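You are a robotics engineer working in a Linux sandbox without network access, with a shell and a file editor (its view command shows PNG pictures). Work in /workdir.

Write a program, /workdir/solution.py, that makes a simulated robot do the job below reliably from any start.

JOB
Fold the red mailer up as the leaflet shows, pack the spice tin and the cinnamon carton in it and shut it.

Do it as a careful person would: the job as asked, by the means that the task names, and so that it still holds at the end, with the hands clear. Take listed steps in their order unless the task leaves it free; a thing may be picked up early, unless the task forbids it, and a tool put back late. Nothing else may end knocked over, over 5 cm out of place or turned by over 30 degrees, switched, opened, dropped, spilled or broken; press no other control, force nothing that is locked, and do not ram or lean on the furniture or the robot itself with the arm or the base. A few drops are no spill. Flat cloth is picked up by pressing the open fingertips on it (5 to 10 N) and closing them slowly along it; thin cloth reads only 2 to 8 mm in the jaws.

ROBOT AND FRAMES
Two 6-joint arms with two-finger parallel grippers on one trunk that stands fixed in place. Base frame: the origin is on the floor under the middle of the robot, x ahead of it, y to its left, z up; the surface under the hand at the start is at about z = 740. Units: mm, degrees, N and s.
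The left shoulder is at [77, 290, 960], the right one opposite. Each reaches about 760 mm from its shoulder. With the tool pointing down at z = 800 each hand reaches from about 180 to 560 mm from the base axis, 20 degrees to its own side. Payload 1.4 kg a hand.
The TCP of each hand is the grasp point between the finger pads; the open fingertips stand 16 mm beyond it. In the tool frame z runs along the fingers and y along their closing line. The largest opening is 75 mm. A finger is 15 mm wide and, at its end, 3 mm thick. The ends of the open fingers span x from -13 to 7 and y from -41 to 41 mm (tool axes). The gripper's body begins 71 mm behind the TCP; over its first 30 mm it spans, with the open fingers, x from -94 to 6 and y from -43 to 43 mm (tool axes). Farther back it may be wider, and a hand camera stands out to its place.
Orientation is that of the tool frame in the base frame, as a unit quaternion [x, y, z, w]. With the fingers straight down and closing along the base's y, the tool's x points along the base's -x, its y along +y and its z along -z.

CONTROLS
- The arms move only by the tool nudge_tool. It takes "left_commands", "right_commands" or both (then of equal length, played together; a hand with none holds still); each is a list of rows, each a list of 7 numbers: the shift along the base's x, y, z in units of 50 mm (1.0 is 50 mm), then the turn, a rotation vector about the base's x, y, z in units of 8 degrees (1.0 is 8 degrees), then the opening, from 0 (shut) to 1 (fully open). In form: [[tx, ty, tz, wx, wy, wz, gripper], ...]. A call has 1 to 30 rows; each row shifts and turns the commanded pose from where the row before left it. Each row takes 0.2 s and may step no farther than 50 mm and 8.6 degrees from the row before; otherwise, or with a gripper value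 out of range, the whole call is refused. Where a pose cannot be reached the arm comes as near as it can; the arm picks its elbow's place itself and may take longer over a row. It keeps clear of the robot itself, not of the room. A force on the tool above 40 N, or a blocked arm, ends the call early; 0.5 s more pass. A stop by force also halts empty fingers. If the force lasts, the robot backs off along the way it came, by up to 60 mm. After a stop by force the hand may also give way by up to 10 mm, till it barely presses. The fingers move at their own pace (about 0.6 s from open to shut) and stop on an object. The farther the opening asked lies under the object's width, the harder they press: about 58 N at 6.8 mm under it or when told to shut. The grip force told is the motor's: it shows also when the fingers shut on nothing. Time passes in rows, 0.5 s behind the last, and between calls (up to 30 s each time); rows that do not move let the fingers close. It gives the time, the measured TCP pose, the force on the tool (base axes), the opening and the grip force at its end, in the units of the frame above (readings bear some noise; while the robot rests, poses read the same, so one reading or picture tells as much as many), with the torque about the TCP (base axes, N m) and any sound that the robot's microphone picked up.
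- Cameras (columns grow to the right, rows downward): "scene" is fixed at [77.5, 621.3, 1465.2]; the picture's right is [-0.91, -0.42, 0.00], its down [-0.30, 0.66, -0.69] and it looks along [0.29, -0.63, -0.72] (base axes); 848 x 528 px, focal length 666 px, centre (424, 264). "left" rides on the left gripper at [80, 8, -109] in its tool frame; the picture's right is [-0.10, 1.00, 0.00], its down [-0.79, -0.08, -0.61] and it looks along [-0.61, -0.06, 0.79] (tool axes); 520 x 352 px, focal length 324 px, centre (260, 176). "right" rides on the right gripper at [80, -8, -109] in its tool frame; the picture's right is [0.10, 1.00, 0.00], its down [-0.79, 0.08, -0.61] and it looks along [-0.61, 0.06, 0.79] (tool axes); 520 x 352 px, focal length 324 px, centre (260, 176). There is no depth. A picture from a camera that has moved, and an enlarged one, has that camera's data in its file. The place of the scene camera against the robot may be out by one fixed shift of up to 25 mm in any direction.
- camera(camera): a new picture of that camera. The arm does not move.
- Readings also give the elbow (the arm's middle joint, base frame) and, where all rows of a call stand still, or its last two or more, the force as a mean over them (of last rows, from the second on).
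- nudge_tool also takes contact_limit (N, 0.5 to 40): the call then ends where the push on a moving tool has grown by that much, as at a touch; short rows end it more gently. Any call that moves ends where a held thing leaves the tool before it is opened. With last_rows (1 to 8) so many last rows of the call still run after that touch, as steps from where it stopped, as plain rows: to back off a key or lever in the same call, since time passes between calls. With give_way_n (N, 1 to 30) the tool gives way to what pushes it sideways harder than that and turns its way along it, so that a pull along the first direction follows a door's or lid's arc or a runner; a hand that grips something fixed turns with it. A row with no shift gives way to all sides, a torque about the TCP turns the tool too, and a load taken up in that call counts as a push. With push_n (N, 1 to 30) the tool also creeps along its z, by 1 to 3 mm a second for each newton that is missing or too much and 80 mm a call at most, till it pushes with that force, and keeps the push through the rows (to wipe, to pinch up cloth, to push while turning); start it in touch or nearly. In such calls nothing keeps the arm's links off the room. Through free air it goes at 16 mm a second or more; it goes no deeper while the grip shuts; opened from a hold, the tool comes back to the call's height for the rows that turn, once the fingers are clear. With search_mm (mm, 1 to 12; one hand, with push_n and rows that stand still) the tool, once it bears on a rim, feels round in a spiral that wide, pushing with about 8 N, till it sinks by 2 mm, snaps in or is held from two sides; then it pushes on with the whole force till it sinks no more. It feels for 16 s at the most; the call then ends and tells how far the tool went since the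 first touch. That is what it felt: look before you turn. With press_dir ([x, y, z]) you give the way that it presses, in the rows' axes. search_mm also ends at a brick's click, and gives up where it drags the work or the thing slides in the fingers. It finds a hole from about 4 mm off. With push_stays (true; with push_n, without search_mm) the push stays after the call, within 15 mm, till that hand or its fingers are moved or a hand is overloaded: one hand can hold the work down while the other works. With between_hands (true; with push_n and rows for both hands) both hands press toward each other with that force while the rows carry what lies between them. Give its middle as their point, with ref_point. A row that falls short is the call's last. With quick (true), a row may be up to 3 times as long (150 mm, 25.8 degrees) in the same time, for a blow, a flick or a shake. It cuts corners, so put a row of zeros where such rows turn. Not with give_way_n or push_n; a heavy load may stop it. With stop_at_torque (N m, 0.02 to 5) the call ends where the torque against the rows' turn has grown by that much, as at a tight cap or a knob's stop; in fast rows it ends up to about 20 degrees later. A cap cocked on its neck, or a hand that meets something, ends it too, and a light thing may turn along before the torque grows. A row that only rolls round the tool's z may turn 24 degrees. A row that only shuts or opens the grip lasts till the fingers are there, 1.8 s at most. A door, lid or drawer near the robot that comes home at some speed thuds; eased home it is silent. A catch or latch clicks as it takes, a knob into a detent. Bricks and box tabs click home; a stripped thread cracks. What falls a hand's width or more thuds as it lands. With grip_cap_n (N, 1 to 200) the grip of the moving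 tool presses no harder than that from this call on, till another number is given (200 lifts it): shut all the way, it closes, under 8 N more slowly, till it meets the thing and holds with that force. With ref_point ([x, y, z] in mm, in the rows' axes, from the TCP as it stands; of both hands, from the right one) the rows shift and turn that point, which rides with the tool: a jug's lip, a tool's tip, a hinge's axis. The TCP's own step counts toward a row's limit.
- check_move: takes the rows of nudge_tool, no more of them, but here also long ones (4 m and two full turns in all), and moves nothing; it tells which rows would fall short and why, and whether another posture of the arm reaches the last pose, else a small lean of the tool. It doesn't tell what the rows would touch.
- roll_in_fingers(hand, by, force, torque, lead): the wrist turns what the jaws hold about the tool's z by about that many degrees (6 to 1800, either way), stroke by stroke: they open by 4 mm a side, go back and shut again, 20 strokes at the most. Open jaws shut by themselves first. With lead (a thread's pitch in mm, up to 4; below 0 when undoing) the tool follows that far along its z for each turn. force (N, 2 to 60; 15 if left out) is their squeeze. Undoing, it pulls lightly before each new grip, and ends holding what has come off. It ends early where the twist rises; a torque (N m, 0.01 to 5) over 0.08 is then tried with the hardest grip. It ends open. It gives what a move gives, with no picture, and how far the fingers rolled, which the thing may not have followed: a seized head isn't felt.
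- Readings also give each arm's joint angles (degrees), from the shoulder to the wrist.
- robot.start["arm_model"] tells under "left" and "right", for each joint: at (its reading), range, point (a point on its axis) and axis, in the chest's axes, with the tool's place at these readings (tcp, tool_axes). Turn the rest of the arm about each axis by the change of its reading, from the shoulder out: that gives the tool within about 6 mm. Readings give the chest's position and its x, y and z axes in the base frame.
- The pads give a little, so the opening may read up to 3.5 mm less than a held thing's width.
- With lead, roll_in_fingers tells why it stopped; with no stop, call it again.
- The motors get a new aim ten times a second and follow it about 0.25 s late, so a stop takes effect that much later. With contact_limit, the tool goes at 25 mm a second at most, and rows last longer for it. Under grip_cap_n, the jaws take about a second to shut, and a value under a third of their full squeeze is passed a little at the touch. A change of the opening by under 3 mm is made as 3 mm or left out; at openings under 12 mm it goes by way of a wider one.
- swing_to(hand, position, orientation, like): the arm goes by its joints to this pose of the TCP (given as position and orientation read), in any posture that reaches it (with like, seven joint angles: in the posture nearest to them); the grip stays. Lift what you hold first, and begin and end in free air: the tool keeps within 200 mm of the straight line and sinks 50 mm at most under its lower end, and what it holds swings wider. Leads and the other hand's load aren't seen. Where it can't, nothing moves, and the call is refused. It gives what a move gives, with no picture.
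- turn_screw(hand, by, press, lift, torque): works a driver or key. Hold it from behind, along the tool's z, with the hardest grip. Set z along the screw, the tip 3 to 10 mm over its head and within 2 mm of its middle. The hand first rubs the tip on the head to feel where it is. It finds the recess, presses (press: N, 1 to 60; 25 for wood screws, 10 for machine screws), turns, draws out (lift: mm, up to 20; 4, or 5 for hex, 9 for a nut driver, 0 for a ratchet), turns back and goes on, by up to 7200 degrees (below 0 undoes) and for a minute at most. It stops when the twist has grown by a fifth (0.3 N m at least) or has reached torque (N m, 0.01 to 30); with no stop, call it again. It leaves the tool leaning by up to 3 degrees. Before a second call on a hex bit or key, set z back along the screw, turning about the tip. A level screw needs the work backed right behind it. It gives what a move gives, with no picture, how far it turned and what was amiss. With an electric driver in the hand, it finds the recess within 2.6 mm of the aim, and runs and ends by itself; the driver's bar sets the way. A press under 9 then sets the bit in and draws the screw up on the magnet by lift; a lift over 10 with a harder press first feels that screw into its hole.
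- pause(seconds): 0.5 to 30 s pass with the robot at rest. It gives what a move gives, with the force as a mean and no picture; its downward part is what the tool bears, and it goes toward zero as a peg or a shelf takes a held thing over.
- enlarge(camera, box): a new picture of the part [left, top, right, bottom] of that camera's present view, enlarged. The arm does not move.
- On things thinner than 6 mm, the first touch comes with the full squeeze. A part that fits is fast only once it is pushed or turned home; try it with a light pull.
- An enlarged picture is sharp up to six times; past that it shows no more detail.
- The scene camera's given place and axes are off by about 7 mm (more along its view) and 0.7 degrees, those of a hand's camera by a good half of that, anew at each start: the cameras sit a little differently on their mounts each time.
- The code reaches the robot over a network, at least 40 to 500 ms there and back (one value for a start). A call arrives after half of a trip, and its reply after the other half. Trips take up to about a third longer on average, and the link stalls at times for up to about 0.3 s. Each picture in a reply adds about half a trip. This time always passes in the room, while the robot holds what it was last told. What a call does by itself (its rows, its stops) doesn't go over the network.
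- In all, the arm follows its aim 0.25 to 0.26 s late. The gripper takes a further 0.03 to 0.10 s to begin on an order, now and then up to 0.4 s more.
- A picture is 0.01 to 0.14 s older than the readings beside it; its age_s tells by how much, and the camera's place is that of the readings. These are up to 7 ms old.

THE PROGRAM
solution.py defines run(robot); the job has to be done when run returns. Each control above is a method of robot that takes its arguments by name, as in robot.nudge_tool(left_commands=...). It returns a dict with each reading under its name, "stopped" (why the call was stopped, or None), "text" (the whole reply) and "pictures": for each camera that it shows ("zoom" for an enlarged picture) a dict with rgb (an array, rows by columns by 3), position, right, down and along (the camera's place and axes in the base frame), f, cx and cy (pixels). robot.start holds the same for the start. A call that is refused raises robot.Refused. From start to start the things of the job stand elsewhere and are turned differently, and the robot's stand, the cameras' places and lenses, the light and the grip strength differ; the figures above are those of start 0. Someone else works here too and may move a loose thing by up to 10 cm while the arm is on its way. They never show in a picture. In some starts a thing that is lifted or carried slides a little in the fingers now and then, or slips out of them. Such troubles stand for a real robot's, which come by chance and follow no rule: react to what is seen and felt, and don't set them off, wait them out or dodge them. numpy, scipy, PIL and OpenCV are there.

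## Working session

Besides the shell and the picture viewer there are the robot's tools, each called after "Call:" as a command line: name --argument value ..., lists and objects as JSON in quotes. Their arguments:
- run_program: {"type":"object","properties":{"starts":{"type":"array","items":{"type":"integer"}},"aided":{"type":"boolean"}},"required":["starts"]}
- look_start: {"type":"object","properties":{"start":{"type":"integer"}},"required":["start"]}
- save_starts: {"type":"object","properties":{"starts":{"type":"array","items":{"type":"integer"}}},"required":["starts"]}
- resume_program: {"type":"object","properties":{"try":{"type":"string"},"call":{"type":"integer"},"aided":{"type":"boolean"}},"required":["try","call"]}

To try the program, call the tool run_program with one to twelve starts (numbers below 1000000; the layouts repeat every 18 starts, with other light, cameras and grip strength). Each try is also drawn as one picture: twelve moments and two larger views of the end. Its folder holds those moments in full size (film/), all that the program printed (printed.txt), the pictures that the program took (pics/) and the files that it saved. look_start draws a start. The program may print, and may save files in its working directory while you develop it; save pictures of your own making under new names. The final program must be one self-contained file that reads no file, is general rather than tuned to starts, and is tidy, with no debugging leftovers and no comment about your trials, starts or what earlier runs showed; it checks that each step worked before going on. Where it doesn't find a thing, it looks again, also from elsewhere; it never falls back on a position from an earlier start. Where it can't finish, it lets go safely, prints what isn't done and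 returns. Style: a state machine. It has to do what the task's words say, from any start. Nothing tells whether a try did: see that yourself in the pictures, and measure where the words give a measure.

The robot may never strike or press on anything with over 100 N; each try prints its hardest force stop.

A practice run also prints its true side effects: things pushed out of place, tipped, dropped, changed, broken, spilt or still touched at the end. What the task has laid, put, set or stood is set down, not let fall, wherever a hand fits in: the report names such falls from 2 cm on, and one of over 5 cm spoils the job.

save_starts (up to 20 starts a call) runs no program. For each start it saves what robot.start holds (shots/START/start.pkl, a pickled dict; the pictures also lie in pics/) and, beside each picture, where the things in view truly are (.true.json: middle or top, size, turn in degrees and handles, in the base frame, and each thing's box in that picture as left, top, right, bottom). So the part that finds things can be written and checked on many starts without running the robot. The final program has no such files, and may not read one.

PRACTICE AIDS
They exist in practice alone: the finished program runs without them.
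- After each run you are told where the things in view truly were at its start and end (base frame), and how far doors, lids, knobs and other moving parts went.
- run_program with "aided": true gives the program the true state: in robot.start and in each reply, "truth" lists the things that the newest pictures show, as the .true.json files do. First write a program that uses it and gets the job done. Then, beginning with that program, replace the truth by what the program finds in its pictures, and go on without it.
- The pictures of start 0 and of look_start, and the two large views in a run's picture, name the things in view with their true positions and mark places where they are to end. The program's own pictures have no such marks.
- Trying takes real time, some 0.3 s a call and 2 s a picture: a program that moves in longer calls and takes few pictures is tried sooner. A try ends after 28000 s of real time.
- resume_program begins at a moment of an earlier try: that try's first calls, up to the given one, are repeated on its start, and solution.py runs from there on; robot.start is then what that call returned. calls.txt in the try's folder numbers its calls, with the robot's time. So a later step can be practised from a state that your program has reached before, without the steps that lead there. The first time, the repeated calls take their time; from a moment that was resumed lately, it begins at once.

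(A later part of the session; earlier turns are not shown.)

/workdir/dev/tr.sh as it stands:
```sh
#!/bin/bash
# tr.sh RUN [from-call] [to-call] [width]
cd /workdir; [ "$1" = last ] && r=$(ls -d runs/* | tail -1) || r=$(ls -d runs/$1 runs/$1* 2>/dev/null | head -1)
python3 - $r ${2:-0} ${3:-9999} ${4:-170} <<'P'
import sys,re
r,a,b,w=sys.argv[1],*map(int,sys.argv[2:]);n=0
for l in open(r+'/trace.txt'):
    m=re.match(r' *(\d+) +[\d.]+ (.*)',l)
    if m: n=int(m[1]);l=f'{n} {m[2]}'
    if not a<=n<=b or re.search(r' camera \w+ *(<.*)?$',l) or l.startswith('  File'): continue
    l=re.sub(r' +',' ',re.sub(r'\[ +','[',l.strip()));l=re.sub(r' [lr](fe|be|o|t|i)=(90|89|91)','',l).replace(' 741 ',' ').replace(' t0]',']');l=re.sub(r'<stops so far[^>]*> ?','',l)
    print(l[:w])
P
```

Call:
run_program --starts '[16,10,2,13,4,8,1,3]' --aided true

```text
start 16: the program ran to its end; ended at 875 s after 365 calls; force stops 0; side effects: none; picture: runs/074_start16/film.png
truly, at the start (base frame, mm): red mailer middle [279.0, 127.0, 741.0], turned -56.0 degrees; spice tin middle [430.0, 529.0, 750.0], turned -48.0 degrees; red mailer inside top [282.0, 129.0, 743.0], turned -56.0 degrees; cinnamon carton middle [241.0, -218.0, 750.0], turned -167.0 degrees; red mailer left lid wing middle [368.0, 320.0, 741.0], turned to 0.0 degrees (shut 90.0, open 0.0); red mailer left back ear middle [286.0, 277.0, 741.0], turned to 0.0 degrees (shut 90.0, open 0.0); red mailer left inner wall middle [166.0, 294.0, 741.0], turned to 0.0 degrees (shut 90.0, open 0.0); red mailer left wall top middle [186.0, 265.0, 741.0], turned to 0.0 degrees (shut 90.0, open 0.0); red mailer left outer wall middle [206.0, 235.0, 741.0], turned to -0.0 degrees (shut 90.0, open 0.0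); red mailer lid middle [430.0, 228.0, 741.0], turned to -0.0 degrees (shut 90.0, open 0.0); red mailer back wall middle [355.0, 178.0, 741.0], turned to -0.0 degrees (shut 90.0, open 0.0); red mailer tuck flap middle [501.0, 276.0, 741.0], turned to -0.0 degrees (shut 90.0, open 0.0); red mailer left front ear middle [137.0, 177.0, 741.0], turned to -0.0 degrees (shut 90.0, open 0.0); red mailer right lid wing middle [492.0, 136.0, 741.0], turned to 0.0 degrees (shut 90.0, open 0.0); red mailer front wall middle [203.0, 76.0, 741.0], turned to 0.0 degrees (shut 90.0, open 0.0); red mailer right back ear middle [422.0, 76.0, 741.0], turned to 0.0 degrees (shut 90.0, open 0.0)
truly, at the end (base frame, mm): red mailer left wall top middle [399.0, 97.0, 807.0], turned to 82.4 degrees (shut 90.0, open 0.0); red mailer right wall top middle [403.0, -94.0, 807.0], turned to 85.4 degrees (shut 90.0, open 0.0); red mailer left lid wing middle [400.0, 87.0, 780.0], turned to 94.9 degrees (shut 90.0, open 0.0); red mailer left outer wall middle [399.0, 100.0, 774.0], turned to 89.6 degrees (shut 90.0, open 0.0); red mailer right lid wing middle [403.0, -83.0, 780.0], turned to 95.3 degrees (shut 90.0, open 0.0); red mailer left inner wall middle [400.0, 93.0, 775.0], turned to 96.9 degrees (shut 90.0, open 0.0); red mailer right outer wall middle [403.0, -97.0, 774.0], turned to 89.6 degrees (shut 90.0, open 0.0); red mailer right inner wall middle [403.0, -90.0, 775.0], turned to 94.0 degrees (shut 90.0, open 0.0); red mailer lid middle [401.0, 2.0, 804.0], turned to 91.2 degrees (shut 90.0, open 0.0); red mailer back wall middle [459.0, 3.0, 774.0], turned to 91.1 degrees (shut 90.0, open 0.0); red mailer front wall middle [342.0, 1.0, 774.0], turned to 89.2 degrees (shut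 90.0, open 0.0); red mailer tuck flap middle [345.0, 1.0, 773.0], turned to 88.4 degrees (shut 90.0, open 0.0); leaflet middle [728.0, 121.0, 873.0], turned -92.0 degrees
truly, parts that move: red mailer left lid wing turns from 90 (shut) to 0 (open) degrees: 0 at the start, 0 to 164.9 on the way, 94.9 at the end; red mailer left back ear turns from 90 (shut) to 0 (open) degrees: 0 at the start, -31.1 to 142.9 on the way, 89.5 at the end; red mailer left inner wall turns from 90 (shut) to 0 (open) degrees: 0 at the start, -0.2 to 108.4 on the way, 96.9 at the end; red mailer left wall top turns from 90 (shut) to 0 (open) degrees: 0 at the start, -0.1 to 97.2 on the way, 82.4 at the end; red mailer left outer wall turns from 90 (shut) to 0 (open) degrees: -0 at the start, -0 to 90.5 on the way, 89.6 at the end; red mailer lid turns from 90 (shut) to 0 (open) degrees: -0 at the start, -2.1 to 91.2 on the way, 91.2 at the end; red mailer back wall turns from 90 (shut) to 0 (open) degrees: -0 at the start, -0.1 to 149.3 on the way, 91.1 at the end; red mailer tuck flap turns from 90 (shut) to 0 (open) degrees: -0 at the start, -0 to 135.5 on the way, 88.4 at the end
@204 Could not pack the spice tin: the spice tin is not in the jaws
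@365 The mailer is folded, packed and shut.
again {'lay_blank': 3, 'pack_tin': 5, 'pack_tight': 3}

start 10: the program ran to its end; ended at 236 s after 114 calls; force stops 0; side effects: none; picture: runs/074_start10/film.png
truly, at the start (base frame, mm): red mailer middle [279.0, -103.0, 741.0], turned -58.0 degrees; spice tin middle [295.0, 206.0, 750.0], turned -59.0 degrees; red mailer inside top [282.0, -101.0, 743.0], turned -58.0 degrees; cinnamon carton middle [358.0, -394.0, 750.0], turned 128.0 degrees; red mailer left back ear middle [290.0, 48.0, 741.0], turned to 0.0 degrees (shut 90.0, open 0.0); red mailer right front ear middle [267.0, -253.0, 741.0], turned to -0.0 degrees (shut 90.0, open 0.0); red mailer right outer wall middle [348.0, -213.0, 741.0], turned to -0.0 degrees (shut 90.0, open 0.0); red mailer right wall top middle [368.0, -244.0, 741.0], turned to 0.0 degrees (shut 90.0, open 0.0); red mailer left outer wall middle [209.0, 8.0, 741.0], turned to -0.0 degrees (shut 90.0, open 0.0); red mailer left wall top middle [189.0, 38.0, 741.0], turned to 0.0 degrees (shut 90.0, open 0.0); red mailer right inner wall middle [386.0, -274.0, 741.0], turned to 0.0 degrees (shut 90.0, open 0.0); red mailer left inner wall middle [171.0, 68.0, 741.0], turned to 0.0 degrees (shut 90.0, open 0.0); red mailer left lid wing middle [373.0, 88.0, 741.0], turned to 0.0 degrees (shut 90.0, open 0.0); red mailer back wall middle [356.0, -54.0, 741.0], turned to -0.0 degrees (shut 90.0, open 0.0); red mailer right back ear middle [420.0, -157.0, 741.0], turned to 0.0 degrees (shut 90.0, open 0.0); red mailer front wall middle [201.0, -151.0, 741.0], turned to 0.0 degrees (shut 90.0, open 0.0)
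truly, at the end (base frame, mm): red mailer middle [285.0, -114.0, 742.0], turned -82.0 degrees; spice tin middle [310.0, 337.0, 750.0], turned 1.0 degrees; red mailer inside top [289.0, -113.0, 743.0], turned -82.0 degrees; cinnamon carton middle [429.0, -394.0, 750.0], turned -172.0 degrees; red mailer lid middle [441.0, -90.0, 814.0], turned to 0.3 degrees (shut 90.0, open 0.0); red mailer right lid wing middle [453.0, -200.0, 821.0], turned to 19.1 degrees (shut 90.0, open 0.0); red mailer tuck flap middle [510.0, -80.0, 866.0], turned to 0.3 degrees (shut 90.0, open 0.0); red mailer left lid wing middle [425.0, 20.0, 815.0], turned to 0.1 degrees (shut 90.0, open 0.0); red mailer back wall middle [370.0, -101.0, 761.0], turned to 36.3 degrees (shut 90.0, open 0.0); red mailer right back ear middle [386.0, -221.0, 760.0], turned to 0.2 degrees (shut 90.0, open 0.0); red mailer left back ear middle [351.0, 19.0, 760.0], turned to 0.0 degrees (shut 90.0, open 0.0); red mailer left inner wall middle [255.0, 86.0, 742.0], turned to 0.3 degrees (shut 90.0, open 0.0); red mailer right outer wall middle [305.0, -243.0, 742.0], turned to -0.0 degrees (shut 90.0, open 0.0); red mailer left wall top middle [261.0, 51.0, 742.0], turned to -0.3 degrees (shut 90.0, open 0.0); red mailer front wall middle [195.0, -127.0, 742.0], turned to 0.0 degrees (shut 90.0, open 0.0); red mailer left outer wall middle [266.0, 16.0, 742.0], turned to 0.0 degrees (shut 90.0, open 0.0)
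truly, parts that move: red mailer left back ear turns from 90 (shut) to 0 (open) degrees: 0 at the start, 0 to 0.1 on the way, 0 at the end; red mailer right front ear turns from 90 (shut) to 0 (open) degrees: -0 at the start, -0 to -0 on the way, 0 at the end; red mailer right outer wall turns from 90 (shut) to 0 (open) degrees: -0 at the start, -0 to 0.1 on the way, -0 at the end; red mailer right wall top turns from 90 (shut) to 0 (open) degrees: 0 at the start, 0 to 0.3 on the way, 0.2 at the end; red mailer left outer wall turns from 90 (shut) to 0 (open) degrees: -0 at the start, -0.1 to -0 on the way, 0 at the end; red mailer left wall top turns from 90 (shut) to 0 (open) degrees: 0 at the start, -0.3 to 0 on the way, -0.3 at the end; red mailer right inner wall turns from 90 (shut) to 0 (open) degrees: 0 at the start, 0 to 0 on the way, -0 at the end; red mailer left inner wall turns from 90 (shut) to 0 (open) degrees: 0 at the start, 0 to 0.4 on the way, 0.3 at the end
@86 Could not stand the back wall up: a move ended early: stopped in row 15 (left hand): the arm was blocked (hand on something outside); the commanded po
@96 Could not stand the back wall up: the left hand falls short: row 1 (row 1: the arm would meet the robot's body; short by 21.0 mm and 4.0 degrees)
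@106 Could not stand the back wall up: the left hand falls short: row 1 (row 1: the arm would meet the robot's body; short by 20.0 mm and 3.0 degrees)
again {'lay_blank': 3, 'stand_back': 4}

start 2: the program ran to its end; ended at 221 s after 122 calls; force stops 0; side effects: none; picture: runs/074_start2/film.png
truly, at the start (base frame, mm): red mailer middle [276.0, 40.0, 741.0], turned -69.0 degrees; spice tin middle [394.0, 360.0, 750.0], turned -165.0 degrees; red mailer inside top [280.0, 42.0, 743.0], turned -69.0 degrees; cinnamon carton middle [405.0, -292.0, 750.0], turned 107.0 degrees; red mailer left back ear middle [317.0, 186.0, 741.0], turned to 0.0 degrees (shut 90.0, open 0.0); red mailer left lid wing middle [406.0, 209.0, 741.0], turned to 0.0 degrees (shut 90.0, open 0.0); red mailer back wall middle [362.0, 73.0, 741.0], turned to -0.0 degrees (shut 90.0, open 0.0); red mailer left outer wall middle [229.0, 162.0, 741.0], turned to -0.0 degrees (shut 90.0, open 0.0); red mailer lid middle [446.0, 105.0, 741.0], turned to -0.0 degrees (shut 90.0, open 0.0); red mailer left wall top middle [216.0, 196.0, 741.0], turned to 0.0 degrees (shut 90.0, open 0.0); red mailer left inner wall middle [204.0, 229.0, 741.0], turned to 0.0 degrees (shut 90.0, open 0.0); red mailer right front ear middle [235.0, -105.0, 741.0], turned to -0.0 degrees (shut 90.0, open 0.0); red mailer right outer wall middle [323.0, -82.0, 741.0], turned to -0.0 degrees (shut 90.0, open 0.0); red mailer right wall top middle [336.0, -116.0, 741.0], turned to 0.0 degrees (shut 90.0, open 0.0); red mailer right inner wall middle [349.0, -148.0, 741.0], turned to 0.0 degrees (shut 90.0, open 0.0); red mailer tuck flap middle [526.0, 136.0, 741.0], turned to -0.0 degrees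 (shut 90.0, open 0.0)
truly, at the end (base frame, mm): red mailer middle [278.0, 15.0, 742.0], turned -74.0 degrees; spice tin middle [394.0, 360.0, 750.0], turned -165.0 degrees; red mailer inside top [282.0, 17.0, 743.0], turned -74.0 degrees; cinnamon carton middle [395.0, -356.0, 750.0], turned 47.0 degrees; red mailer left inner wall middle [221.0, 209.0, 742.0], turned to 0.2 degrees (shut 90.0, open 0.0); red mailer right inner wall middle [335.0, -178.0, 742.0], turned to 0.6 degrees (shut 90.0, open 0.0); red mailer left lid wing middle [368.0, 156.0, 838.0], turned to 24.8 degrees (shut 90.0, open 0.0); red mailer left wall top middle [231.0, 175.0, 742.0], turned to 0.2 degrees (shut 90.0, open 0.0); red mailer right wall top middle [325.0, -145.0, 742.0], turned to -0.7 degrees (shut 90.0, open 0.0); red mailer left back ear middle [310.0, 151.0, 771.0], turned to -3.1 degrees (shut 90.0, open 0.0); red mailer right back ear middle [380.0, -81.0, 771.0], turned to -4.7 degrees (shut 90.0, open 0.0); red mailer right lid wing middle [435.0, -54.0, 829.0], turned to -1.3 degrees (shut 90.0, open 0.0); red mailer left outer wall middle [241.0, 141.0, 742.0], turned to 0.0 degrees (shut 90.0, open 0.0); red mailer right outer wall middle [315.0, -110.0, 742.0], turned to 0.1 degrees (shut 90.0, open 0.0); red mailer left front ear middle [157.0, 106.0, 742.0], turned to 0.0 degrees (shut 90.0, open 0.0); red mailer right front ear middle [226.0, -126.0, 742.0], turned to 1.3 degrees (shut 90.0, open 0.0)
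truly, parts that move: red mailer left back ear turns from 90 (shut) to 0 (open) degrees: 0 at the start, -15.9 to 0.2 on the way, -3.1 at the end; red mailer left lid wing turns from 90 (shut) to 0 (open) degrees: 0 at the start, 0 to 37 on the way, 24.8 at the end; red mailer back wall turns from 90 (shut) to 0 (open) degrees: -0 at the start, -0.1 to 143.9 on the way, 72.4 at the end; red mailer left outer wall turns from 90 (shut) to 0 (open) degrees: -0 at the start, -2.5 to 0.1 on the way, 0 at the end; red mailer lid turns from 90 (shut) to 0 (open) degrees: -0 at the start, -100.8 to 7.7 on the way, -45.9 at the end; red mailer left wall top turns from 90 (shut) to 0 (open) degrees: 0 at the start, 0 to 0.3 on the way, 0.2 at the end; red mailer left inner wall turns from 90 (shut) to 0 (open) degrees: 0 at the start, 0 to 0.3 on the way, 0.2 at the end; red mailer right front ear turns from 90 (shut) to 0 (open) degrees: -0 at the start, -0 to 10.9 on the way, 1.3 at the end
@78 Could not stand the back wall up: the mailer is not where it should be
@98 Could not stand the back wall up: the mailer is not where it should be
again {'lay_blank': 2, 'stand_back': 4}

start 13: the program ran to its end; ended at 212 s after 113 calls; force stops 0; side effects: none; picture: runs/074_start13/film.png
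truly, at the start (base frame, mm): red mailer middle [464.0, 43.0, 741.0], turned -102.0 degrees; spice tin middle [569.0, 368.0, 750.0], turned 35.0 degrees; red mailer inside top [468.0, 42.0, 743.0], turned -102.0 degrees; cinnamon carton middle [623.0, -241.0, 750.0], turned -68.0 degrees; red mailer right inner wall middle [423.0, -155.0, 741.0], turned to 0.0 degrees (shut 90.0, open 0.0); red mailer left inner wall middle [506.0, 241.0, 741.0], turned to 0.0 degrees (shut 90.0, open 0.0); red mailer right wall top middle [430.0, -120.0, 741.0], turned to 0.0 degrees (shut 90.0, open 0.0); red mailer left front ear middle [401.0, 180.0, 741.0], turned to -0.0 degrees (shut 90.0, open 0.0)
truly, at the end (base frame, mm): red mailer middle [366.0, 70.0, 741.0], turned -90.0 degrees; spice tin middle [569.0, 368.0, 750.0], turned 35.0 degrees; red mailer inside top [370.0, 70.0, 743.0], turned -90.0 degrees; cinnamon carton middle [623.0, -241.0, 750.0], turned -68.0 degrees; red mailer left lid wing middle [475.0, 181.0, 854.0], turned to 18.1 degrees (shut 90.0, open 0.0); red mailer tuck flap middle [522.0, 71.0, 926.0], turned to -0.1 degrees (shut 90.0, open 0.0); red mailer lid middle [482.0, 71.0, 850.0], turned to 0.5 degrees (shut 90.0, open 0.0); red mailer right lid wing middle [483.0, -40.0, 850.0], turned to -0.1 degrees (shut 90.0, open 0.0); red mailer right inner wall middle [368.0, -132.0, 742.0], turned to 0.7 degrees (shut 90.0, open 0.0); red mailer left back ear middle [439.0, 192.0, 769.0], turned to 0.2 degrees (shut 90.0, open 0.0); red mailer right wall top middle [367.0, -96.0, 742.0], turned to -0.7 degrees (shut 90.0, open 0.0); red mailer back wall middle [441.0, 71.0, 770.0], turned to 62.1 degrees (shut 90.0, open 0.0); red mailer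 right back ear middle [441.0, -50.0, 769.0], turned to -1.3 degrees (shut 90.0, open 0.0); red mailer right outer wall middle [367.0, -61.0, 742.0], turned to 0.1 degrees (shut 90.0, open 0.0); red mailer left outer wall middle [366.0, 201.0, 742.0], turned to 0.0 degrees (shut 90.0, open 0.0); red mailer left front ear middle [276.0, 191.0, 742.0], turned to 0.0 degrees (shut 90.0, open 0.0)
truly, parts that move: red mailer right inner wall turns from 90 (shut) to 0 (open) degrees: 0 at the start, 0 to 0.9 on the way, 0.7 at the end; red mailer left inner wall turns from 90 (shut) to 0 (open) degrees: 0 at the start, 0 to 0 on the way, 0 at the end; red mailer right wall top turns from 90 (shut) to 0 (open) degrees: 0 at the start, -0.8 to 0.2 on the way, -0.7 at the end; red mailer left front ear turns from 90 (shut) to 0 (open) degrees: -0 at the start, -0 to -0 on the way, 0 at the end; red mailer front wall turns from 90 (shut) to 0 (open) degrees: 0 at the start, 0 to 0.1 on the way, 0 at the end; red mailer right front ear turns from 90 (shut) to 0 (open) degrees: -0 at the start, -0 to 1.4 on the way, 1.3 at the end; red mailer right outer wall turns from 90 (shut) to 0 (open) degrees: -0 at the start, -0 to 1.2 on the way, 0.1 at the end; red mailer left outer wall turns from 90 (shut) to 0 (open) degrees: -0 at the start, -0.7 to 0.2 on the way, 0 at the end
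@89 Could not bring the mailer to the bench: the left hand cannot reach [544. 135. 888.]
@97 Could not bring the mailer to the bench: the left hand cannot reach [447. 252. 909.]
@105 Could not bring the mailer to the bench: the left hand cannot reach [545. 134. 888.]
again {'lay_blank': 3, 'centre': 4}

start 4: the program ran to its end; ended at 711 s after 350 calls; force stops 0; side effects: none; picture: runs/074_start4/film.png
truly, at the start (base frame, mm): red mailer middle [432.0, 31.0, 741.0], turned -79.0 degrees; spice tin middle [591.0, 270.0, 750.0], turned 146.0 degrees; red mailer inside top [436.0, 32.0, 743.0], turned -79.0 degrees; cinnamon carton middle [561.0, -371.0, 750.0], turned 145.0 degrees; red mailer left inner wall middle [394.0, 229.0, 741.0], turned to 0.0 degrees (shut 90.0, open 0.0); red mailer left wall top middle [401.0, 195.0, 741.0], turned to 0.0 degrees (shut 90.0, open 0.0); red mailer left outer wall middle [407.0, 159.0, 741.0], turned to -0.0 degrees (shut 90.0, open 0.0); red mailer right inner wall middle [471.0, -168.0, 741.0], turned to 0.0 degrees (shut 90.0, open 0.0); red mailer left front ear middle [321.0, 133.0, 741.0], turned to -0.0 degrees (shut 90.0, open 0.0)
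truly, at the end (base frame, mm): red mailer left wall top middle [391.0, 87.0, 807.0], turned to 82.6 degrees (shut 90.0, open 0.0); red mailer right wall top middle [389.0, -103.0, 807.0], turned to 83.6 degrees (shut 90.0, open 0.0); red mailer left lid wing middle [392.0, 77.0, 780.0], turned to 95.5 degrees (shut 90.0, open 0.0); red mailer right lid wing middle [390.0, -93.0, 780.0], turned to 95.2 degrees (shut 90.0, open 0.0); red mailer left outer wall middle [391.0, 90.0, 774.0], turned to 89.6 degrees (shut 90.0, open 0.0); red mailer left inner wall middle [391.0, 83.0, 775.0], turned to 96.7 degrees (shut 90.0, open 0.0); red mailer right outer wall middle [389.0, -107.0, 774.0], turned to 89.6 degrees (shut 90.0, open 0.0); red mailer right inner wall middle [390.0, -100.0, 775.0], turned to 95.7 degrees (shut 90.0, open 0.0); red mailer lid middle [391.0, -8.0, 804.0], turned to 91.2 degrees (shut 90.0, open 0.0); red mailer back wall middle [449.0, -9.0, 774.0], turned to 91.1 degrees (shut 90.0, open 0.0); red mailer front wall middle [331.0, -8.0, 774.0], turned to 89.3 degrees (shut 90.0, open 0.0); red mailer tuck flap middle [334.0, -8.0, 773.0], turned to 88.4 degrees (shut 90.0, open 0.0)
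truly, parts that move: red mailer left inner wall turns from 90 (shut) to 0 (open) degrees: 0 at the start, -0.1 to 110.2 on the way, 96.7 at the end; red mailer left wall top turns from 90 (shut) to 0 (open) degrees: 0 at the start, -0.1 to 97.8 on the way, 82.6 at the end; red mailer left outer wall turns from 90 (shut) to 0 (open) degrees: -0 at the start, -0 to 90.5 on the way, 89.6 at the end; red mailer right inner wall turns from 90 (shut) to 0 (open) degrees: 0 at the start, 0 to 108.8 on the way, 95.7 at the end; red mailer left front ear turns from 90 (shut) to 0 (open) degrees: -0 at the start, -0 to 158.8 on the way, 89.5 at the end; red mailer right front ear turns from 90 (shut) to 0 (open) degrees: -0 at the start, -0 to 157.2 on the way, 89.5 at the end; red mailer right wall top turns from 90 (shut) to 0 (open) degrees: 0 at the start, -0.7 to 99.5 on the way, 83.6 at the end; red mailer right outer wall turns from 90 (shut) to 0 (open) degrees: -0 at the start, -0.5 to 90.4 on the way, 89.6 at the end
@350 The mailer is folded, packed and shut.
again {'lay_blank': 2, 'pack_tight': 2}

start 8: the program ran to its end; ended at 673 s after 322 calls; force stops 0; side effects: none; picture: runs/074_start8/film.png
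truly, at the start (base frame, mm): red mailer middle [352.0, -23.0, 741.0], turned -55.0 degrees; spice tin middle [304.0, 250.0, 750.0], turned -39.0 degrees; red mailer inside top [355.0, -21.0, 743.0], turned -55.0 degrees; cinnamon carton middle [360.0, -345.0, 750.0], turned -44.0 degrees; red mailer right front ear middle [348.0, -174.0, 741.0], turned to -0.0 degrees (shut 90.0, open 0.0); red mailer front wall middle [277.0, -75.0, 741.0], turned to 0.0 degrees (shut 90.0, open 0.0); red mailer right outer wall middle [427.0, -130.0, 741.0], turned to -0.0 degrees (shut 90.0, open 0.0); red mailer right wall top middle [448.0, -159.0, 741.0], turned to 0.0 degrees (shut 90.0, open 0.0); red mailer left outer wall middle [277.0, 84.0, 741.0], turned to -0.0 degrees (shut 90.0, open 0.0); red mailer left wall top middle [256.0, 114.0, 741.0], turned to 0.0 degrees (shut 90.0, open 0.0); red mailer left inner wall middle [236.0, 143.0, 741.0], turned to 0.0 degrees (shut 90.0, open 0.0); red mailer left front ear middle [209.0, 25.0, 741.0], turned to -0.0 degrees (shut 90.0, open 0.0); red mailer right inner wall middle [468.0, -188.0, 741.0], turned to 0.0 degrees (shut 90.0, open 0.0); red mailer left back ear middle [356.0, 128.0, 741.0], turned to 0.0 degrees (shut 90.0, open 0.0); red mailer right back ear middle [496.0, -70.0, 741.0], turned to 0.0 degrees (shut 90.0, open 0.0); red mailer back wall middle [427.0, 30.0, 741.0], turned to -0.0 degrees (shut 90.0, open 0.0)
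truly, at the end (base frame, mm): red mailer right wall top middle [403.0, -104.0, 807.0], turned to 88.2 degrees (shut 90.0, open 0.0); red mailer left wall top middle [401.0, 86.0, 807.0], turned to 88.9 degrees (shut 90.0, open 0.0); red mailer right lid wing middle [404.0, -94.0, 780.0], turned to 95.1 degrees (shut 90.0, open 0.0); red mailer right outer wall middle [403.0, -107.0, 774.0], turned to 89.6 degrees (shut 90.0, open 0.0); red mailer left lid wing middle [402.0, 76.0, 780.0], turned to 95.4 degrees (shut 90.0, open 0.0); red mailer right inner wall middle [403.0, -100.0, 775.0], turned to 91.2 degrees (shut 90.0, open 0.0); red mailer left outer wall middle [401.0, 90.0, 774.0], turned to 89.6 degrees (shut 90.0, open 0.0); red mailer left inner wall middle [401.0, 82.0, 775.0], turned to 90.5 degrees (shut 90.0, open 0.0); red mailer lid middle [402.0, -9.0, 804.0], turned to 91.5 degrees (shut 90.0, open 0.0); red mailer back wall middle [460.0, -8.0, 774.0], turned to 90.9 degrees (shut 90.0, open 0.0); red mailer tuck flap middle [346.0, -10.0, 773.0], turned to 88.1 degrees (shut 90.0, open 0.0); red mailer front wall middle [343.0, -10.0, 774.0], turned to 89.5 degrees (shut 90.0, open 0.0); leaflet middle [781.0, -50.0, 873.0], turned -90.0 degrees
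truly, parts that move: red mailer right front ear turns from 90 (shut) to 0 (open) degrees: -0 at the start, -3.7 to 161.5 on the way, 89.5 at the end; red mailer front wall turns from 90 (shut) to 0 (open) degrees: 0 at the start, 0 to 102.8 on the way, 89.5 at the end; red mailer right outer wall turns from 90 (shut) to 0 (open) degrees: -0 at the start, -0.3 to 90.4 on the way, 89.6 at the end; red mailer right wall top turns from 90 (shut) to 0 (open) degrees: 0 at the start, -0.7 to 98.8 on the way, 88.2 at the end; red mailer left outer wall turns from 90 (shut) to 0 (open) degrees: -0 at the start, -0 to 90.7 on the way, 89.6 at the end; red mailer left wall top turns from 90 (shut) to 0 (open) degrees: 0 at the start, 0 to 97.2 on the way, 88.9 at the end; red mailer left inner wall turns from 90 (shut) to 0 (open) degrees: 0 at the start, 0 to 104.2 on the way, 90.5 at the end; red mailer left front ear turns from 90 (shut) to 0 (open) degrees: -0 at the start, -0 to 95.9 on the way, 89.5 at the end
@322 The mailer is folded, packed and shut.
again {'lay_blank': 2, 'pack_tight': 2}

start 1: the program ran to its end; ended at 707 s after 369 calls; force stops 0; side effects: none; picture: runs/074_start1/film.png
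truly, at the start (base frame, mm): red mailer middle [302.0, -53.0, 741.0], turned -106.0 degrees; spice tin middle [483.0, 158.0, 750.0], turned -15.0 degrees; red mailer inside top [306.0, -55.0, 743.0], turned -106.0 degrees; cinnamon carton middle [423.0, -343.0, 750.0], turned -88.0 degrees; red mailer right inner wall middle [246.0, -248.0, 741.0], turned to 0.0 degrees (shut 90.0, open 0.0); red mailer left inner wall middle [358.0, 141.0, 741.0], turned to 0.0 degrees (shut 90.0, open 0.0); red mailer right wall top middle [256.0, -214.0, 741.0], turned to 0.0 degrees (shut 90.0, open 0.0); red mailer left wall top middle [349.0, 107.0, 741.0], turned to 0.0 degrees (shut 90.0, open 0.0); red mailer left front ear middle [249.0, 88.0, 741.0], turned to -0.0 degrees (shut 90.0, open 0.0); red mailer right outer wall middle [266.0, -179.0, 741.0], turned to -0.0 degrees (shut 90.0, open 0.0); red mailer right back ear middle [355.0, -195.0, 741.0], turned to 0.0 degrees (shut 90.0, open 0.0); red mailer left outer wall middle [339.0, 72.0, 741.0], turned to -0.0 degrees (shut 90.0, open 0.0); red mailer right lid wing middle [446.0, -211.0, 741.0], turned to 0.0 degrees (shut 90.0, open 0.0)
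truly, at the end (base frame, mm): red mailer middle [379.0, 3.0, 741.0], turned -94.0 degrees; spice tin middle [363.0, 6.0, 753.0], turned -95.0 degrees; red mailer left lid wing middle [385.0, 88.0, 833.0], turned to 93.2 degrees (shut 90.0, open 0.0); red mailer right lid wing middle [375.0, -82.0, 833.0], turned to 95.2 degrees (shut 90.0, open 0.0); red mailer left wall top middle [385.0, 98.0, 807.0], turned to 86.4 degrees (shut 90.0, open 0.0); red mailer right wall top middle [373.0, -92.0, 807.0], turned to 85.4 degrees (shut 90.0, open 0.0); red mailer tuck flap middle [334.0, 6.0, 878.0], turned to 74.2 degrees (shut 90.0, open 0.0); red mailer lid middle [398.0, 2.0, 849.0], turned to 41.4 degrees (shut 90.0, open 0.0); red mailer right outer wall middle [373.0, -95.0, 774.0], turned to 89.6 degrees (shut 90.0, open 0.0); red mailer back wall middle [437.0, -1.0, 774.0], turned to 91.0 degrees (shut 90.0, open 0.0); red mailer front wall middle [320.0, 7.0, 774.0], turned to 89.5 degrees (shut 90.0, open 0.0); leaflet middle [729.0, -88.0, 873.0], turned -91.0 degrees
truly, parts that move: red mailer right inner wall turns from 90 (shut) to 0 (open) degrees: 0 at the start, -0.1 to 108.8 on the way, 93.9 at the end; red mailer left inner wall turns from 90 (shut) to 0 (open) degrees: 0 at the start, 0 to 109.1 on the way, 92.8 at the end; red mailer right wall top turns from 90 (shut) to 0 (open) degrees: 0 at the start, -0.1 to 99.3 on the way, 85.4 at the end; red mailer left wall top turns from 90 (shut) to 0 (open) degrees: 0 at the start, -0.6 to 96.8 on the way, 86.4 at the end; red mailer left front ear turns from 90 (shut) to 0 (open) degrees: -0 at the start, -0 to 90.1 on the way, 89.5 at the end; red mailer right outer wall turns from 90 (shut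) to 0 (open) degrees: -0 at the start, -0 to 90.4 on the way, 89.6 at the end; red mailer right back ear turns from 90 (shut) to 0 (open) degrees: 0 at the start, -32.7 to 156.8 on the way, 89.5 at the end; red mailer left outer wall turns from 90 (shut) to 0 (open) degrees: -0 at the start, -0.4 to 90.4 on the way, 89.6 at the end
again {'pack_tight': 2, 'tuck_in': 4}

start 3: the program ran to its end; ended at 605 s after 269 calls; force stops 0; side effects: none; picture: runs/074_start3/film.png
truly, at the start (base frame, mm): red mailer middle [373.0, 64.0, 741.0], turned -92.0 degrees; spice tin middle [556.0, 281.0, 750.0], turned -125.0 degrees; red mailer inside top [377.0, 64.0, 743.0], turned -92.0 degrees; cinnamon carton middle [507.0, -249.0, 750.0], turned 164.0 degrees; red mailer left wall top middle [381.0, 231.0, 741.0], turned to 0.0 degrees (shut 90.0, open 0.0); red mailer left outer wall middle [379.0, 195.0, 741.0], turned to -0.0 degrees (shut 90.0, open 0.0); red mailer left inner wall middle [382.0, 266.0, 741.0], turned to 0.0 degrees (shut 90.0, open 0.0); red mailer left front ear middle [289.0, 189.0, 741.0], turned to -0.0 degrees (shut 90.0, open 0.0); red mailer left back ear middle [469.0, 181.0, 741.0], turned to 0.0 degrees (shut 90.0, open 0.0); red mailer right front ear middle [278.0, -53.0, 741.0], turned to -0.0 degrees (shut 90.0, open 0.0); red mailer front wall middle [282.0, 68.0, 741.0], turned to 0.0 degrees (shut 90.0, open 0.0); red mailer right wall top middle [366.0, -103.0, 741.0], turned to 0.0 degrees (shut 90.0, open 0.0); red mailer right outer wall middle [368.0, -67.0, 741.0], turned to -0.0 degrees (shut 90.0, open 0.0); red mailer right inner wall middle [365.0, -138.0, 741.0], turned to 0.0 degrees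 (shut 90.0, open 0.0); red mailer back wall middle [465.0, 60.0, 741.0], turned to -0.0 degrees (shut 90.0, open 0.0); red mailer left lid wing middle [560.0, 167.0, 741.0], turned to 0.0 degrees (shut 90.0, open 0.0)
truly, at the end (base frame, mm): red mailer middle [396.0, 10.0, 741.0], turned -103.0 degrees; spice tin middle [382.0, 21.0, 753.0], turned 79.0 degrees; red mailer inside top [400.0, 9.0, 743.0], turned -103.0 degrees; cinnamon carton middle [425.0, -13.0, 753.0], turned -103.0 degrees; red mailer right lid wing middle [431.0, -112.0, 864.0], turned to -0.1 degrees (shut 90.0, open 0.0); red mailer tuck flap middle [459.0, -5.0, 950.0], turned to -0.0 degrees (shut 90.0, open 0.0); red mailer left lid wing middle [482.0, 104.0, 864.0], turned to -0.9 degrees (shut 90.0, open 0.0); red mailer right wall top middle [374.0, -83.0, 807.0], turned to 82.7 degrees (shut 90.0, open 0.0); red mailer left wall top middle [418.0, 103.0, 807.0], turned to 80.7 degrees (shut 90.0, open 0.0); red mailer lid middle [456.0, -4.0, 864.0], turned to -1.5 degrees (shut 90.0, open 0.0); red mailer left front ear middle [385.0, 110.0, 773.0], turned to 89.5 degrees (shut 90.0, open 0.0); red mailer right outer wall middle [374.0, -86.0, 774.0], turned to 89.6 degrees (shut 90.0, open 0.0); red mailer right inner wall middle [375.0, -79.0, 775.0], turned to 96.6 degrees (shut 90.0, open 0.0); red mailer left inner wall middle [417.0, 99.0, 776.0], turned to 98.6 degrees (shut 90.0, open 0.0); red mailer left outer wall middle [418.0, 106.0, 774.0], turned to 89.6 degrees (shut 90.0, open 0.0); red mailer front wall middle [338.0, 23.0, 774.0], turned to 89.3 degrees (shut 90.0, open 0.0)
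truly, parts that move: red mailer left wall top turns from 90 (shut) to 0 (open) degrees: 0 at the start, -0.1 to 91.8 on the way, 80.7 at the end; red mailer left outer wall turns from 90 (shut) to 0 (open) degrees: -0 at the start, -0 to 90.6 on the way, 89.6 at the end; red mailer left inner wall turns from 90 (shut) to 0 (open) degrees: 0 at the start, -0.1 to 108.8 on the way, 98.6 at the end; red mailer left front ear turns from 90 (shut) to 0 (open) degrees: -0 at the start, -0 to 162.7 on the way, 89.5 at the end; red mailer left back ear turns from 90 (shut) to 0 (open) degrees: 0 at the start, -22.2 to 140.3 on the way, 89.5 at the end; red mailer right front ear turns from 90 (shut) to 0 (open) degrees: -0 at the start, -0 to 156.4 on the way, 89.5 at the end; red mailer front wall turns from 90 (shut) to 0 (open) degrees: 0 at the start, 0 to 103.4 on the way, 89.3 at the end; red mailer right wall top turns from 90 (shut) to 0 (open) degrees: 0 at the start, -0.6 to 99.1 on the way, 82.7 at the end
@245 Could not fold the tuck flap: the left hand cannot reach [468. 210. 922.]
@254 Could not fold the tuck flap: the left hand cannot reach [467. 211. 922.]
@263 Could not fold the tuck flap: the left hand cannot reach [467. 212. 922.]
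again {'lay_blank': 2, 'pack_tight': 4, 'fold_tuck': 4}
```

```bash
cd /workdir; dev/tr.sh 074_start10 28 90 190 | grep -v "prise\|settle\|sight"
```

```text
29 close_look l:[230 315 100] lag[0 -1 0] F[0 -1 1] w75 [279 -103 32]
31 close_look l:[176 328 101] lag[0 0 -1] F[2 0 1] w75 [279 -103 32]
33 take l:[174 254 10] lag[1 -2 1] F[0 2 3] w75 [279 -103 32]
34 take l:[174 255 10] lag[1 -2 1] F[-1 1 1] w52 [279 -103 32]
35 take l:[175 254 32] lag[0 -1 1] F[1 0 -4] w52 [279 -103 32] tin[296 205 771 -59 0]
36 clear_way l:[267 358 26] lag[0 -1 1] F[-3 2 0] w52 [279 -103 32] tin[318 338 766 1 0]
37 set_down l:[260 361 10] lag[7 -3 1] F[-2 2 5] w52 [279 -103 32] tin[310 337 750 1 0]
38 set_down l:[253 367 80] lag[0 0 -1] F[0 -1 -1] w72 [279 -103 32]
39 close_look l:[205 395 109] lag[0 0 -1] F[3 -2 0] w75 [279 -103 32]
41 clear_way l:[254 286 175] lag[0 -1 -1] F[-2 3 0] w75 [279 -103 32]
--- lay_blank @41
42 hover l:[-11 129 149] lag[1 1 1] F[0 3 -1] w75 r:[-11 -130 150] lag[1 0 0] F[0 0 1] w75 [279 -103 32]
43 lay_blank l:[187 111 2] lag[1 -3 2] F[2 -2 11] w0 r:[-1 -127 4] lag[2 0 -1] F[0 0 11] w0 [279 -103 32]
44 lay_blank l:[219 15 1] lag[6 -10 1] F[-2 7 8] w0 r:[-51 -122 4] lag[-11 5 0] F[5 -1 7] w0 [286 -106 11]
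45 lay_blank l:[225 4 90] lag[0 0 2] F[3 -5 -1] w0 r:[-62 -117 94] lag[1 1 0] F[0 0 -2] w0 [284 -106 742 10]
46 overview l:[79 238 244] lag[-1 -1 0] F[3 -2 2] w75 r:[38 -40 244] lag[1 0 0] F[-7 -2 -3] w75 [284 -106 742 10]
fit 0.98/99 [293.8 -108.7 11.1]
fit 0.99/172 [295.1 -108.7 11.1]
fit 0.90/237 [294.6 -108.8 10.9]
--- lay_blank @49
50 hover l:[-10 131 152] lag[0 -1 -2] F[1 -1 1] w75 r:[-11 -129 150] lag[1 -1 0] F[4 0 1] w75 [284 -106 742 10]
51 lay_blank l:[187 109 0] lag[3 -1 3] F[-4 4 11] w0 r:[-1 -128 4] lag[2 1 0] F[-1 0 12] w0 [284 -106 10]
52 lay_blank l:[191 97 1] lag[8 -10 -1] F[-5 6 8] w0 r:[-12 -128 4] lag[-9 1 0] F[4 -2 5] w0 [283 -107 8]
53 lay_blank l:[200 88 88] lag[0 -2 2] F[-3 3 -2] w0 r:[-21 -127 94] lag[1 1 0] F[3 0 -2] w0 [283 -107 7]
54 overview l:[78 241 243] lag[1 -1 1] F[2 -1 1] w75 r:[38 -38 243] lag[1 1 1] F[-5 -2 -2] w75 [283 -107 7]
fit 0.98/102 [293.2 -109.1 8.1]
fit 1.00/167 [293.3 -109.3 8.1]
fit 0.93/237 [293.1 -109.6 8. ]
--- lay_blank @57
58 hover l:[-10 130 151] lag[0 0 -1] F[1 0 1] w75 r:[-11 -129 150] lag[1 -1 0] F[3 1 1] w75 [283 -107 7]
fit 1.00/55 [296. -112.2 7.7]
fit 0.71/36 [295.2 -110.8 7.8] rw=19
--- raise_back @76
77 raise_back l:[-26 54 4] lag[0 -3 1] F[0 1 17] w0 r:[191 -134 46] lag[1 0 0] F[0 0 2] w75 [282 -106 8]
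78 raise_back r:[193 -87 34] lag[-1 7 2] F[6 -4 -2] w75 [282 -106 8] RLW=24
79 raise_back r:[170 -74 83] lag[-2 11 13] F[6 -3 -5] w75 [282 -106 8] BW=17 lid=7 RLW=39
80 raise_back r:[43 -73 152] lag[-10 10 6] F[3 -2 -1] w75 [282 -106 8] BW=85 RLW=28
81 raise_back r:[161 -149 109] lag[-1 1 -1] F[3 -3 0] w75 [282 -106 8] BW=38 lid=1 RLW=19
82 raise_back l:[-26 51 65] lag[1 0 -1] F[0 -1 -2] w0 r:[89 -189 149] lag[1 -1 1] F[2 -2 1] w75 [282 -106 8]
83 look_over l:[0 216 158] lag[0 -1 2] F[-1 0 -1] w0 r:[-1 -215 160] lag[1 0 0] F[3 -1 0] w0 [282 -106 8]
fit 0.82/122 [287.7 -111.7 9. ] b=39 rw=19
fit 0.83/129 [287.7 -107.5 9.4] b=38 rw=19
--- stand_back @85
86 bend_back l:[-9 182 8] lag[0 0 0] F[0 1 0] w75 r:[42 -193 141] lag[0 0 0] F[0 1 0] w0 <stopped:stopped in row 15 (left hand): the arm was blocked (hand on something outsi> <stopped in row
!!! Could not stand the back wall up: a move ended early: stopped in row 15 (left hand): the arm was blocked (hand on something outside); the commanded pose is now the measured one
87 let_go l:[-9 182 8] lag[0 0 0] F[-1 0 -1] w75 [284 -108 742 8]
88 let_go l:[-8 230 149] lag[0 -4 3] F[0 -1 -3] w75 [284 -108 742 8]
89 let_go r:[42 -194 141] lag[0 0 0] F[1 0 -1] w14 [284 -108 742 8]
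90 let_go r:[37 -225 224] lag[0 0 -1] F[-1 1 -2] w14 [284 -108 742 8]
```

```bash
cd /workdir; dev/tr.sh 074_start2 20 85 190 | grep -v "prise\|settle\|sight"
```

```text
20 take r:[1 -357 9] lag[1 -3 2] F[1 -1 2] w43 [276 40 21]
21 take r:[2 -357 32] lag[0 -2 1] F[0 0 -2] w43 [276 40 21] carton[405 -293 772 107 0]
22 clear_way r:[-25 -416 26] lag[1 -2 1] F[1 -1 -1] w43 [276 40 21] carton[399 -355 766 47 0]
23 set_down r:[-29 -414 9] lag[6 -3 2] F[1 0 5] w43 [276 40 21] carton[395 -356 750 47 0]
24 set_down r:[-39 -425 78] lag[0 0 1] F[0 1 -2] w63 [276 40 21]
25 close_look r:[-98 -449 102] lag[1 1 -1] F[2 -1 0] w75 [276 40 21]
27 clear_way r:[-43 -317 172] lag[2 1 2] F[-4 1 -2] w75 [276 40 21]
28 overview l:[148 259 242] lag[5 -5 2] F[2 0 1] w75 r:[-80 -363 244] lag[-1 -1 0] F[-3 2 -3] w75 [276 40 21]
32 close_look l:[152 268 102] lag[0 1 -2] F[2 -1 1] w75 [276 40 21]
34 clear_way l:[151 192 173] lag[0 0 1] F[-5 3 -1] w75 [276 40 21]
--- lay_blank @34
35 hover l:[-10 132 151] lag[0 -2 -1] F[1 -2 1] w75 r:[-12 -129 150] lag[2 -1 0] F[1 0 0] w75 [276 40 21]
36 lay_blank l:[187 108 2] lag[2 0 2] F[3 -3 11] w0 r:[0 -126 5] lag[1 -1 -1] F[2 1 12] w0 [276 40 21]
37 lay_blank l:[216 66 1] lag[17 -11 1] F[-6 4 8] w0 r:[-6 -140 5] lag[-7 -3 0] F[3 4 6] w0 [293 34 14]
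38 lay_blank l:[232 55 91] lag[0 0 1] F[-2 1 -1] w0 r:[-14 -143 96] lag[1 0 -1] F[-4 0 -2] w0 [293 34 14]
39 overview l:[63 94 244] lag[-2 -2 0] F[5 -3 1] w75 r:[11 -184 242] lag[0 1 2] F[-5 -1 -2] w75 [293 34 14]
fit 1.00/139 [289.3 32.5 13.2]
fit 1.00/115 [292.3 31.4 13.4]
fit 1.00/241 [292.1 31.5 13.5]
--- lay_blank @42
43 hover l:[-12 133 150] lag[2 -3 0] F[2 -2 1] w75 r:[-11 -130 149] lag[1 0 1] F[4 1 0] w75 [293 34 14]
fit 1.00/53 [291.5 35.4 14.2]
fit 0.76/39 [290. 34.2 13.5] lw=13
--- raise_back @61
62 raise_back l:[194 135 47] lag[-2 -1 -2] F[0 0 2] w75 r:[-25 -53 6] lag[0 1 -1] F[-3 -3 17] w0 [292 33 13]
63 raise_back l:[192 83 33] lag[0 -3 3] F[3 2 -2] w75 [292 33 13] LLW=25
64 raise_back l:[173 73 85] lag[-5 -10 12] F[6 0 -6] w75 [293 32 12] BW=18 LLW=35 lid=8
65 raise_back l:[46 69 155] lag[-13 -6 3] F[4 2 0] w75 [293 32 12] BW=84 LLW=27
66 raise_back l:[161 148 107] lag[-1 0 0] F[-4 -2 0] w75 [293 32 12] BW=37 LLW=16 lid=1
67 raise_back l:[91 190 150] lag[-1 0 0] F[2 0 0] w75 r:[-24 -50 66] lag[0 -1 -1] F[0 0 -3] w0 [293 32 12]
68 look_over l:[1 215 161] lag[-1 0 -1] F[3 -2 2] w0 r:[-2 -216 159] lag[2 1 1] F[0 0 -2] w0 [293 32 12]
fit 0.85/126 [287.1 29. 11.9] b=37 lw=17
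fit 0.78/104 [289.6 30.1 12.5] b=37 lw=17
--- stand_back @70
71 bend_back l:[166 177 32] lag[-3 -2 3] F[-4 -2 1] w0 r:[-11 -186 5] lag[3 1 0] F[-4 -1 22] w74 [293 32 742 12]
72 bend_back l:[7 80 88] lag[-12 -15 -24] F[4 21 15] w0 r:[-12 -190 5] lag[4 5 0] F[-2 -3 23] w74 [287 23 761 14 t11] BW=140 LBE=-5 LLW=2 LOW=-2 lid=-80 RBE=-14 RFE=11 RLW=-6 ROW=12
73 pause [287 23 761 14 t12] LBE=-14 lid=-82
74 bend_back l:[114 179 109] lag[-1 1 1] F[4 1 0] w0 r:[-12 -190 5] lag[4 5 0] F[-3 -4 23] w74 [286 25 742 14] LBE=-0 LLW=20 LOW=-0 lid=-37 RBE=-4 RFE=1 RLW=-1 ROW=0
75 bend_back l:[60 209 131] lag[0 1 -1] F[2 1 -1] w0 r:[-6 -183 66] lag[-2 -2 -1] F[-2 -1 -2] w74 [286 25 742 14] BW=68
76 look_over l:[0 216 161] lag[0 -1 -1] F[2 -2 1] w0 r:[1 -214 161] lag[-1 -1 -1] F[-3 -1 0] w0 [286 25 742 14]
fit 0.53/88 [281.1 21.1 14.3] b=40 l=5 lw=34
fit 0.59/82 [282.1 22.1 14.6] b=40 l=4 lw=35
fit 0.53/88 [281.1 21.1 14.3] b=40 l=5 lw=34
fit 0.59/82 [282.1 22.1 14.6] b=40 l=4 lw=35
!!! Could not stand the back wall up: the mailer is not where it should be
79 let_go l:[-1 218 162] lag[2 -2 -1] F[-1 -1 1] w14 [286 25 742 14]
80 let_go l:[2 225 250] lag[1 -1 1] F[-2 1 -3] w14 [286 25 742 14]
81 let_go r:[2 -212 161] lag[0 -2 0] F[-2 -1 0] w14 [286 25 742 14]
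82 let_go r:[0 -220 251] lag[0 2 -1] F[-2 -1 -2] w14 [286 25 742 14]
83 overview l:[72 98 243] lag[-1 -1 1] F[-3 2 -2] w75 r:[10 -177 245] lag[0 0 -1] F[-6 -2 -4] w75 [286 25 742 14]
```

```bash
cd /workdir; sed -n 86,87p runs/074_start10/calls.txt | cut -c1-400; ls runs/074_start2/film runs/074_start10/film; sed -n 71,76p runs/074_start2/calls.txt | cut -c1-200; cat dev/mont.py; cat dev/w.py
```

```text
86 180.4 s nudge_tool
87 182.2 s nudge_tool
runs/074_start10/film:
00_0s.png
01_10s.png
02_31s.png
03_43s.png
04_61s.png
05_85s.png
06_107s.png
07_124s.png
08_158s.png
09_187s.png
10_214s.png
11_236s.png

runs/074_start2/film:
00_0s.png
01_16s.png
02_37s.png
03_59s.png
04_73s.png
05_93s.png
06_112s.png
07_135s.png
08_156s.png
09_182s.png
10_196s.png
11_221s.png
71 131.4 s nudge_tool
72 135.2 s nudge_tool
73 136.8 s pause
74 139.3 s nudge_tool
75 141.5 s nudge_tool
76 144.9 s nudge_tool
import sys,glob,cv2,numpy as np,os
def mont(files,cols=3,w=630,out='pics/m.png',gain=1.0,labels=None):
    ims=[]
    for i,f in enumerate(files):
        im=cv2.imread(f) if isinstance(f,str) else f
        h=int(w*528/848)
        s=min(w/im.shape[1],h/im.shape[0]);im=cv2.resize(im,None,fx=s,fy=s,interpolation=cv2.INTER_AREA if s<1 else cv2.INTER_CUBIC)
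        im=np.clip(im*gain,0,255).astype(np.uint8)
        c=np.zeros((h,w,3),np.uint8);c[:im.shape[0],:im.shape[1]]=im[:h,:w]
        t=labels[i] if labels else (os.path.basename(f)[:-4] if isinstance(f,str) else str(i))
        cv2.putText(c,t,(4,16),0,0.5,(0,0,0),3);cv2.putText(c,t,(4,16),0,0.5,(0,255,255),1)
        ims.append(c)
    while len(ims)%cols: ims.append(ims[0]*0)
    cv2.imwrite(out,np.vstack([np.hstack(ims[i:i+cols]) for i in range(0,len(ims),cols)]))
if __name__=='__main__':
    run=sorted(glob.glob('runs/%s*'%sys.argv[1]))[-1] if sys.argv[1]!='last' else sorted(glob.glob('runs/*'))[-1]
    pat=sys.argv[2] if len(sys.argv)>2 else '*'
    fs=[f for f in sorted(glob.glob(f'{run}/pics/*{pat}*.png')) if not os.path.basename(f).startswith('000')]
    sl=sys.argv[3] if len(sys.argv)>3 else ':'
    fs=eval(f'fs[{sl}]') if ':' in sl else [fs[int(i)] for i in sl.split(',')]
    cols=int(sys.argv[4]) if len(sys.argv)>4 else 3
    w=int(sys.argv[5]) if len(sys.argv)>5 else 520
    mont(fs,cols,w,gain=float(sys.argv[6]) if len(sys.argv)>6 else 1.0);print(run,len(fs))
import sys,glob;sys.dont_write_bytecode=True
G={'__name__':'sol'};exec(compile(''.join(open(f).read() for f in sorted(glob.glob('/workdir/src/*.py'))),'src','exec'),G);globals().update({k:v for k,v in G.items() if not k.startswith('__')})
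def lim(T):
    r,_,_,a=arm_posture('left',T);m=np.minimum(a-JOINT_LOW,JOINT_HIGH-a)
    return '%4.0f%s'%(r,'R' if r<m.min()-1e-6 else 'abcdef'[m.argmin()])
def table(name,R,z,ys=(-50,50,150,250,350),xs=range(280,621,40)):
    print(name,'z',z,' x:',list(xs))
    for y in ys: print('  y%4d'%y,*[lim(tip_at((x,y,740+z),R)) for x in xs])
```

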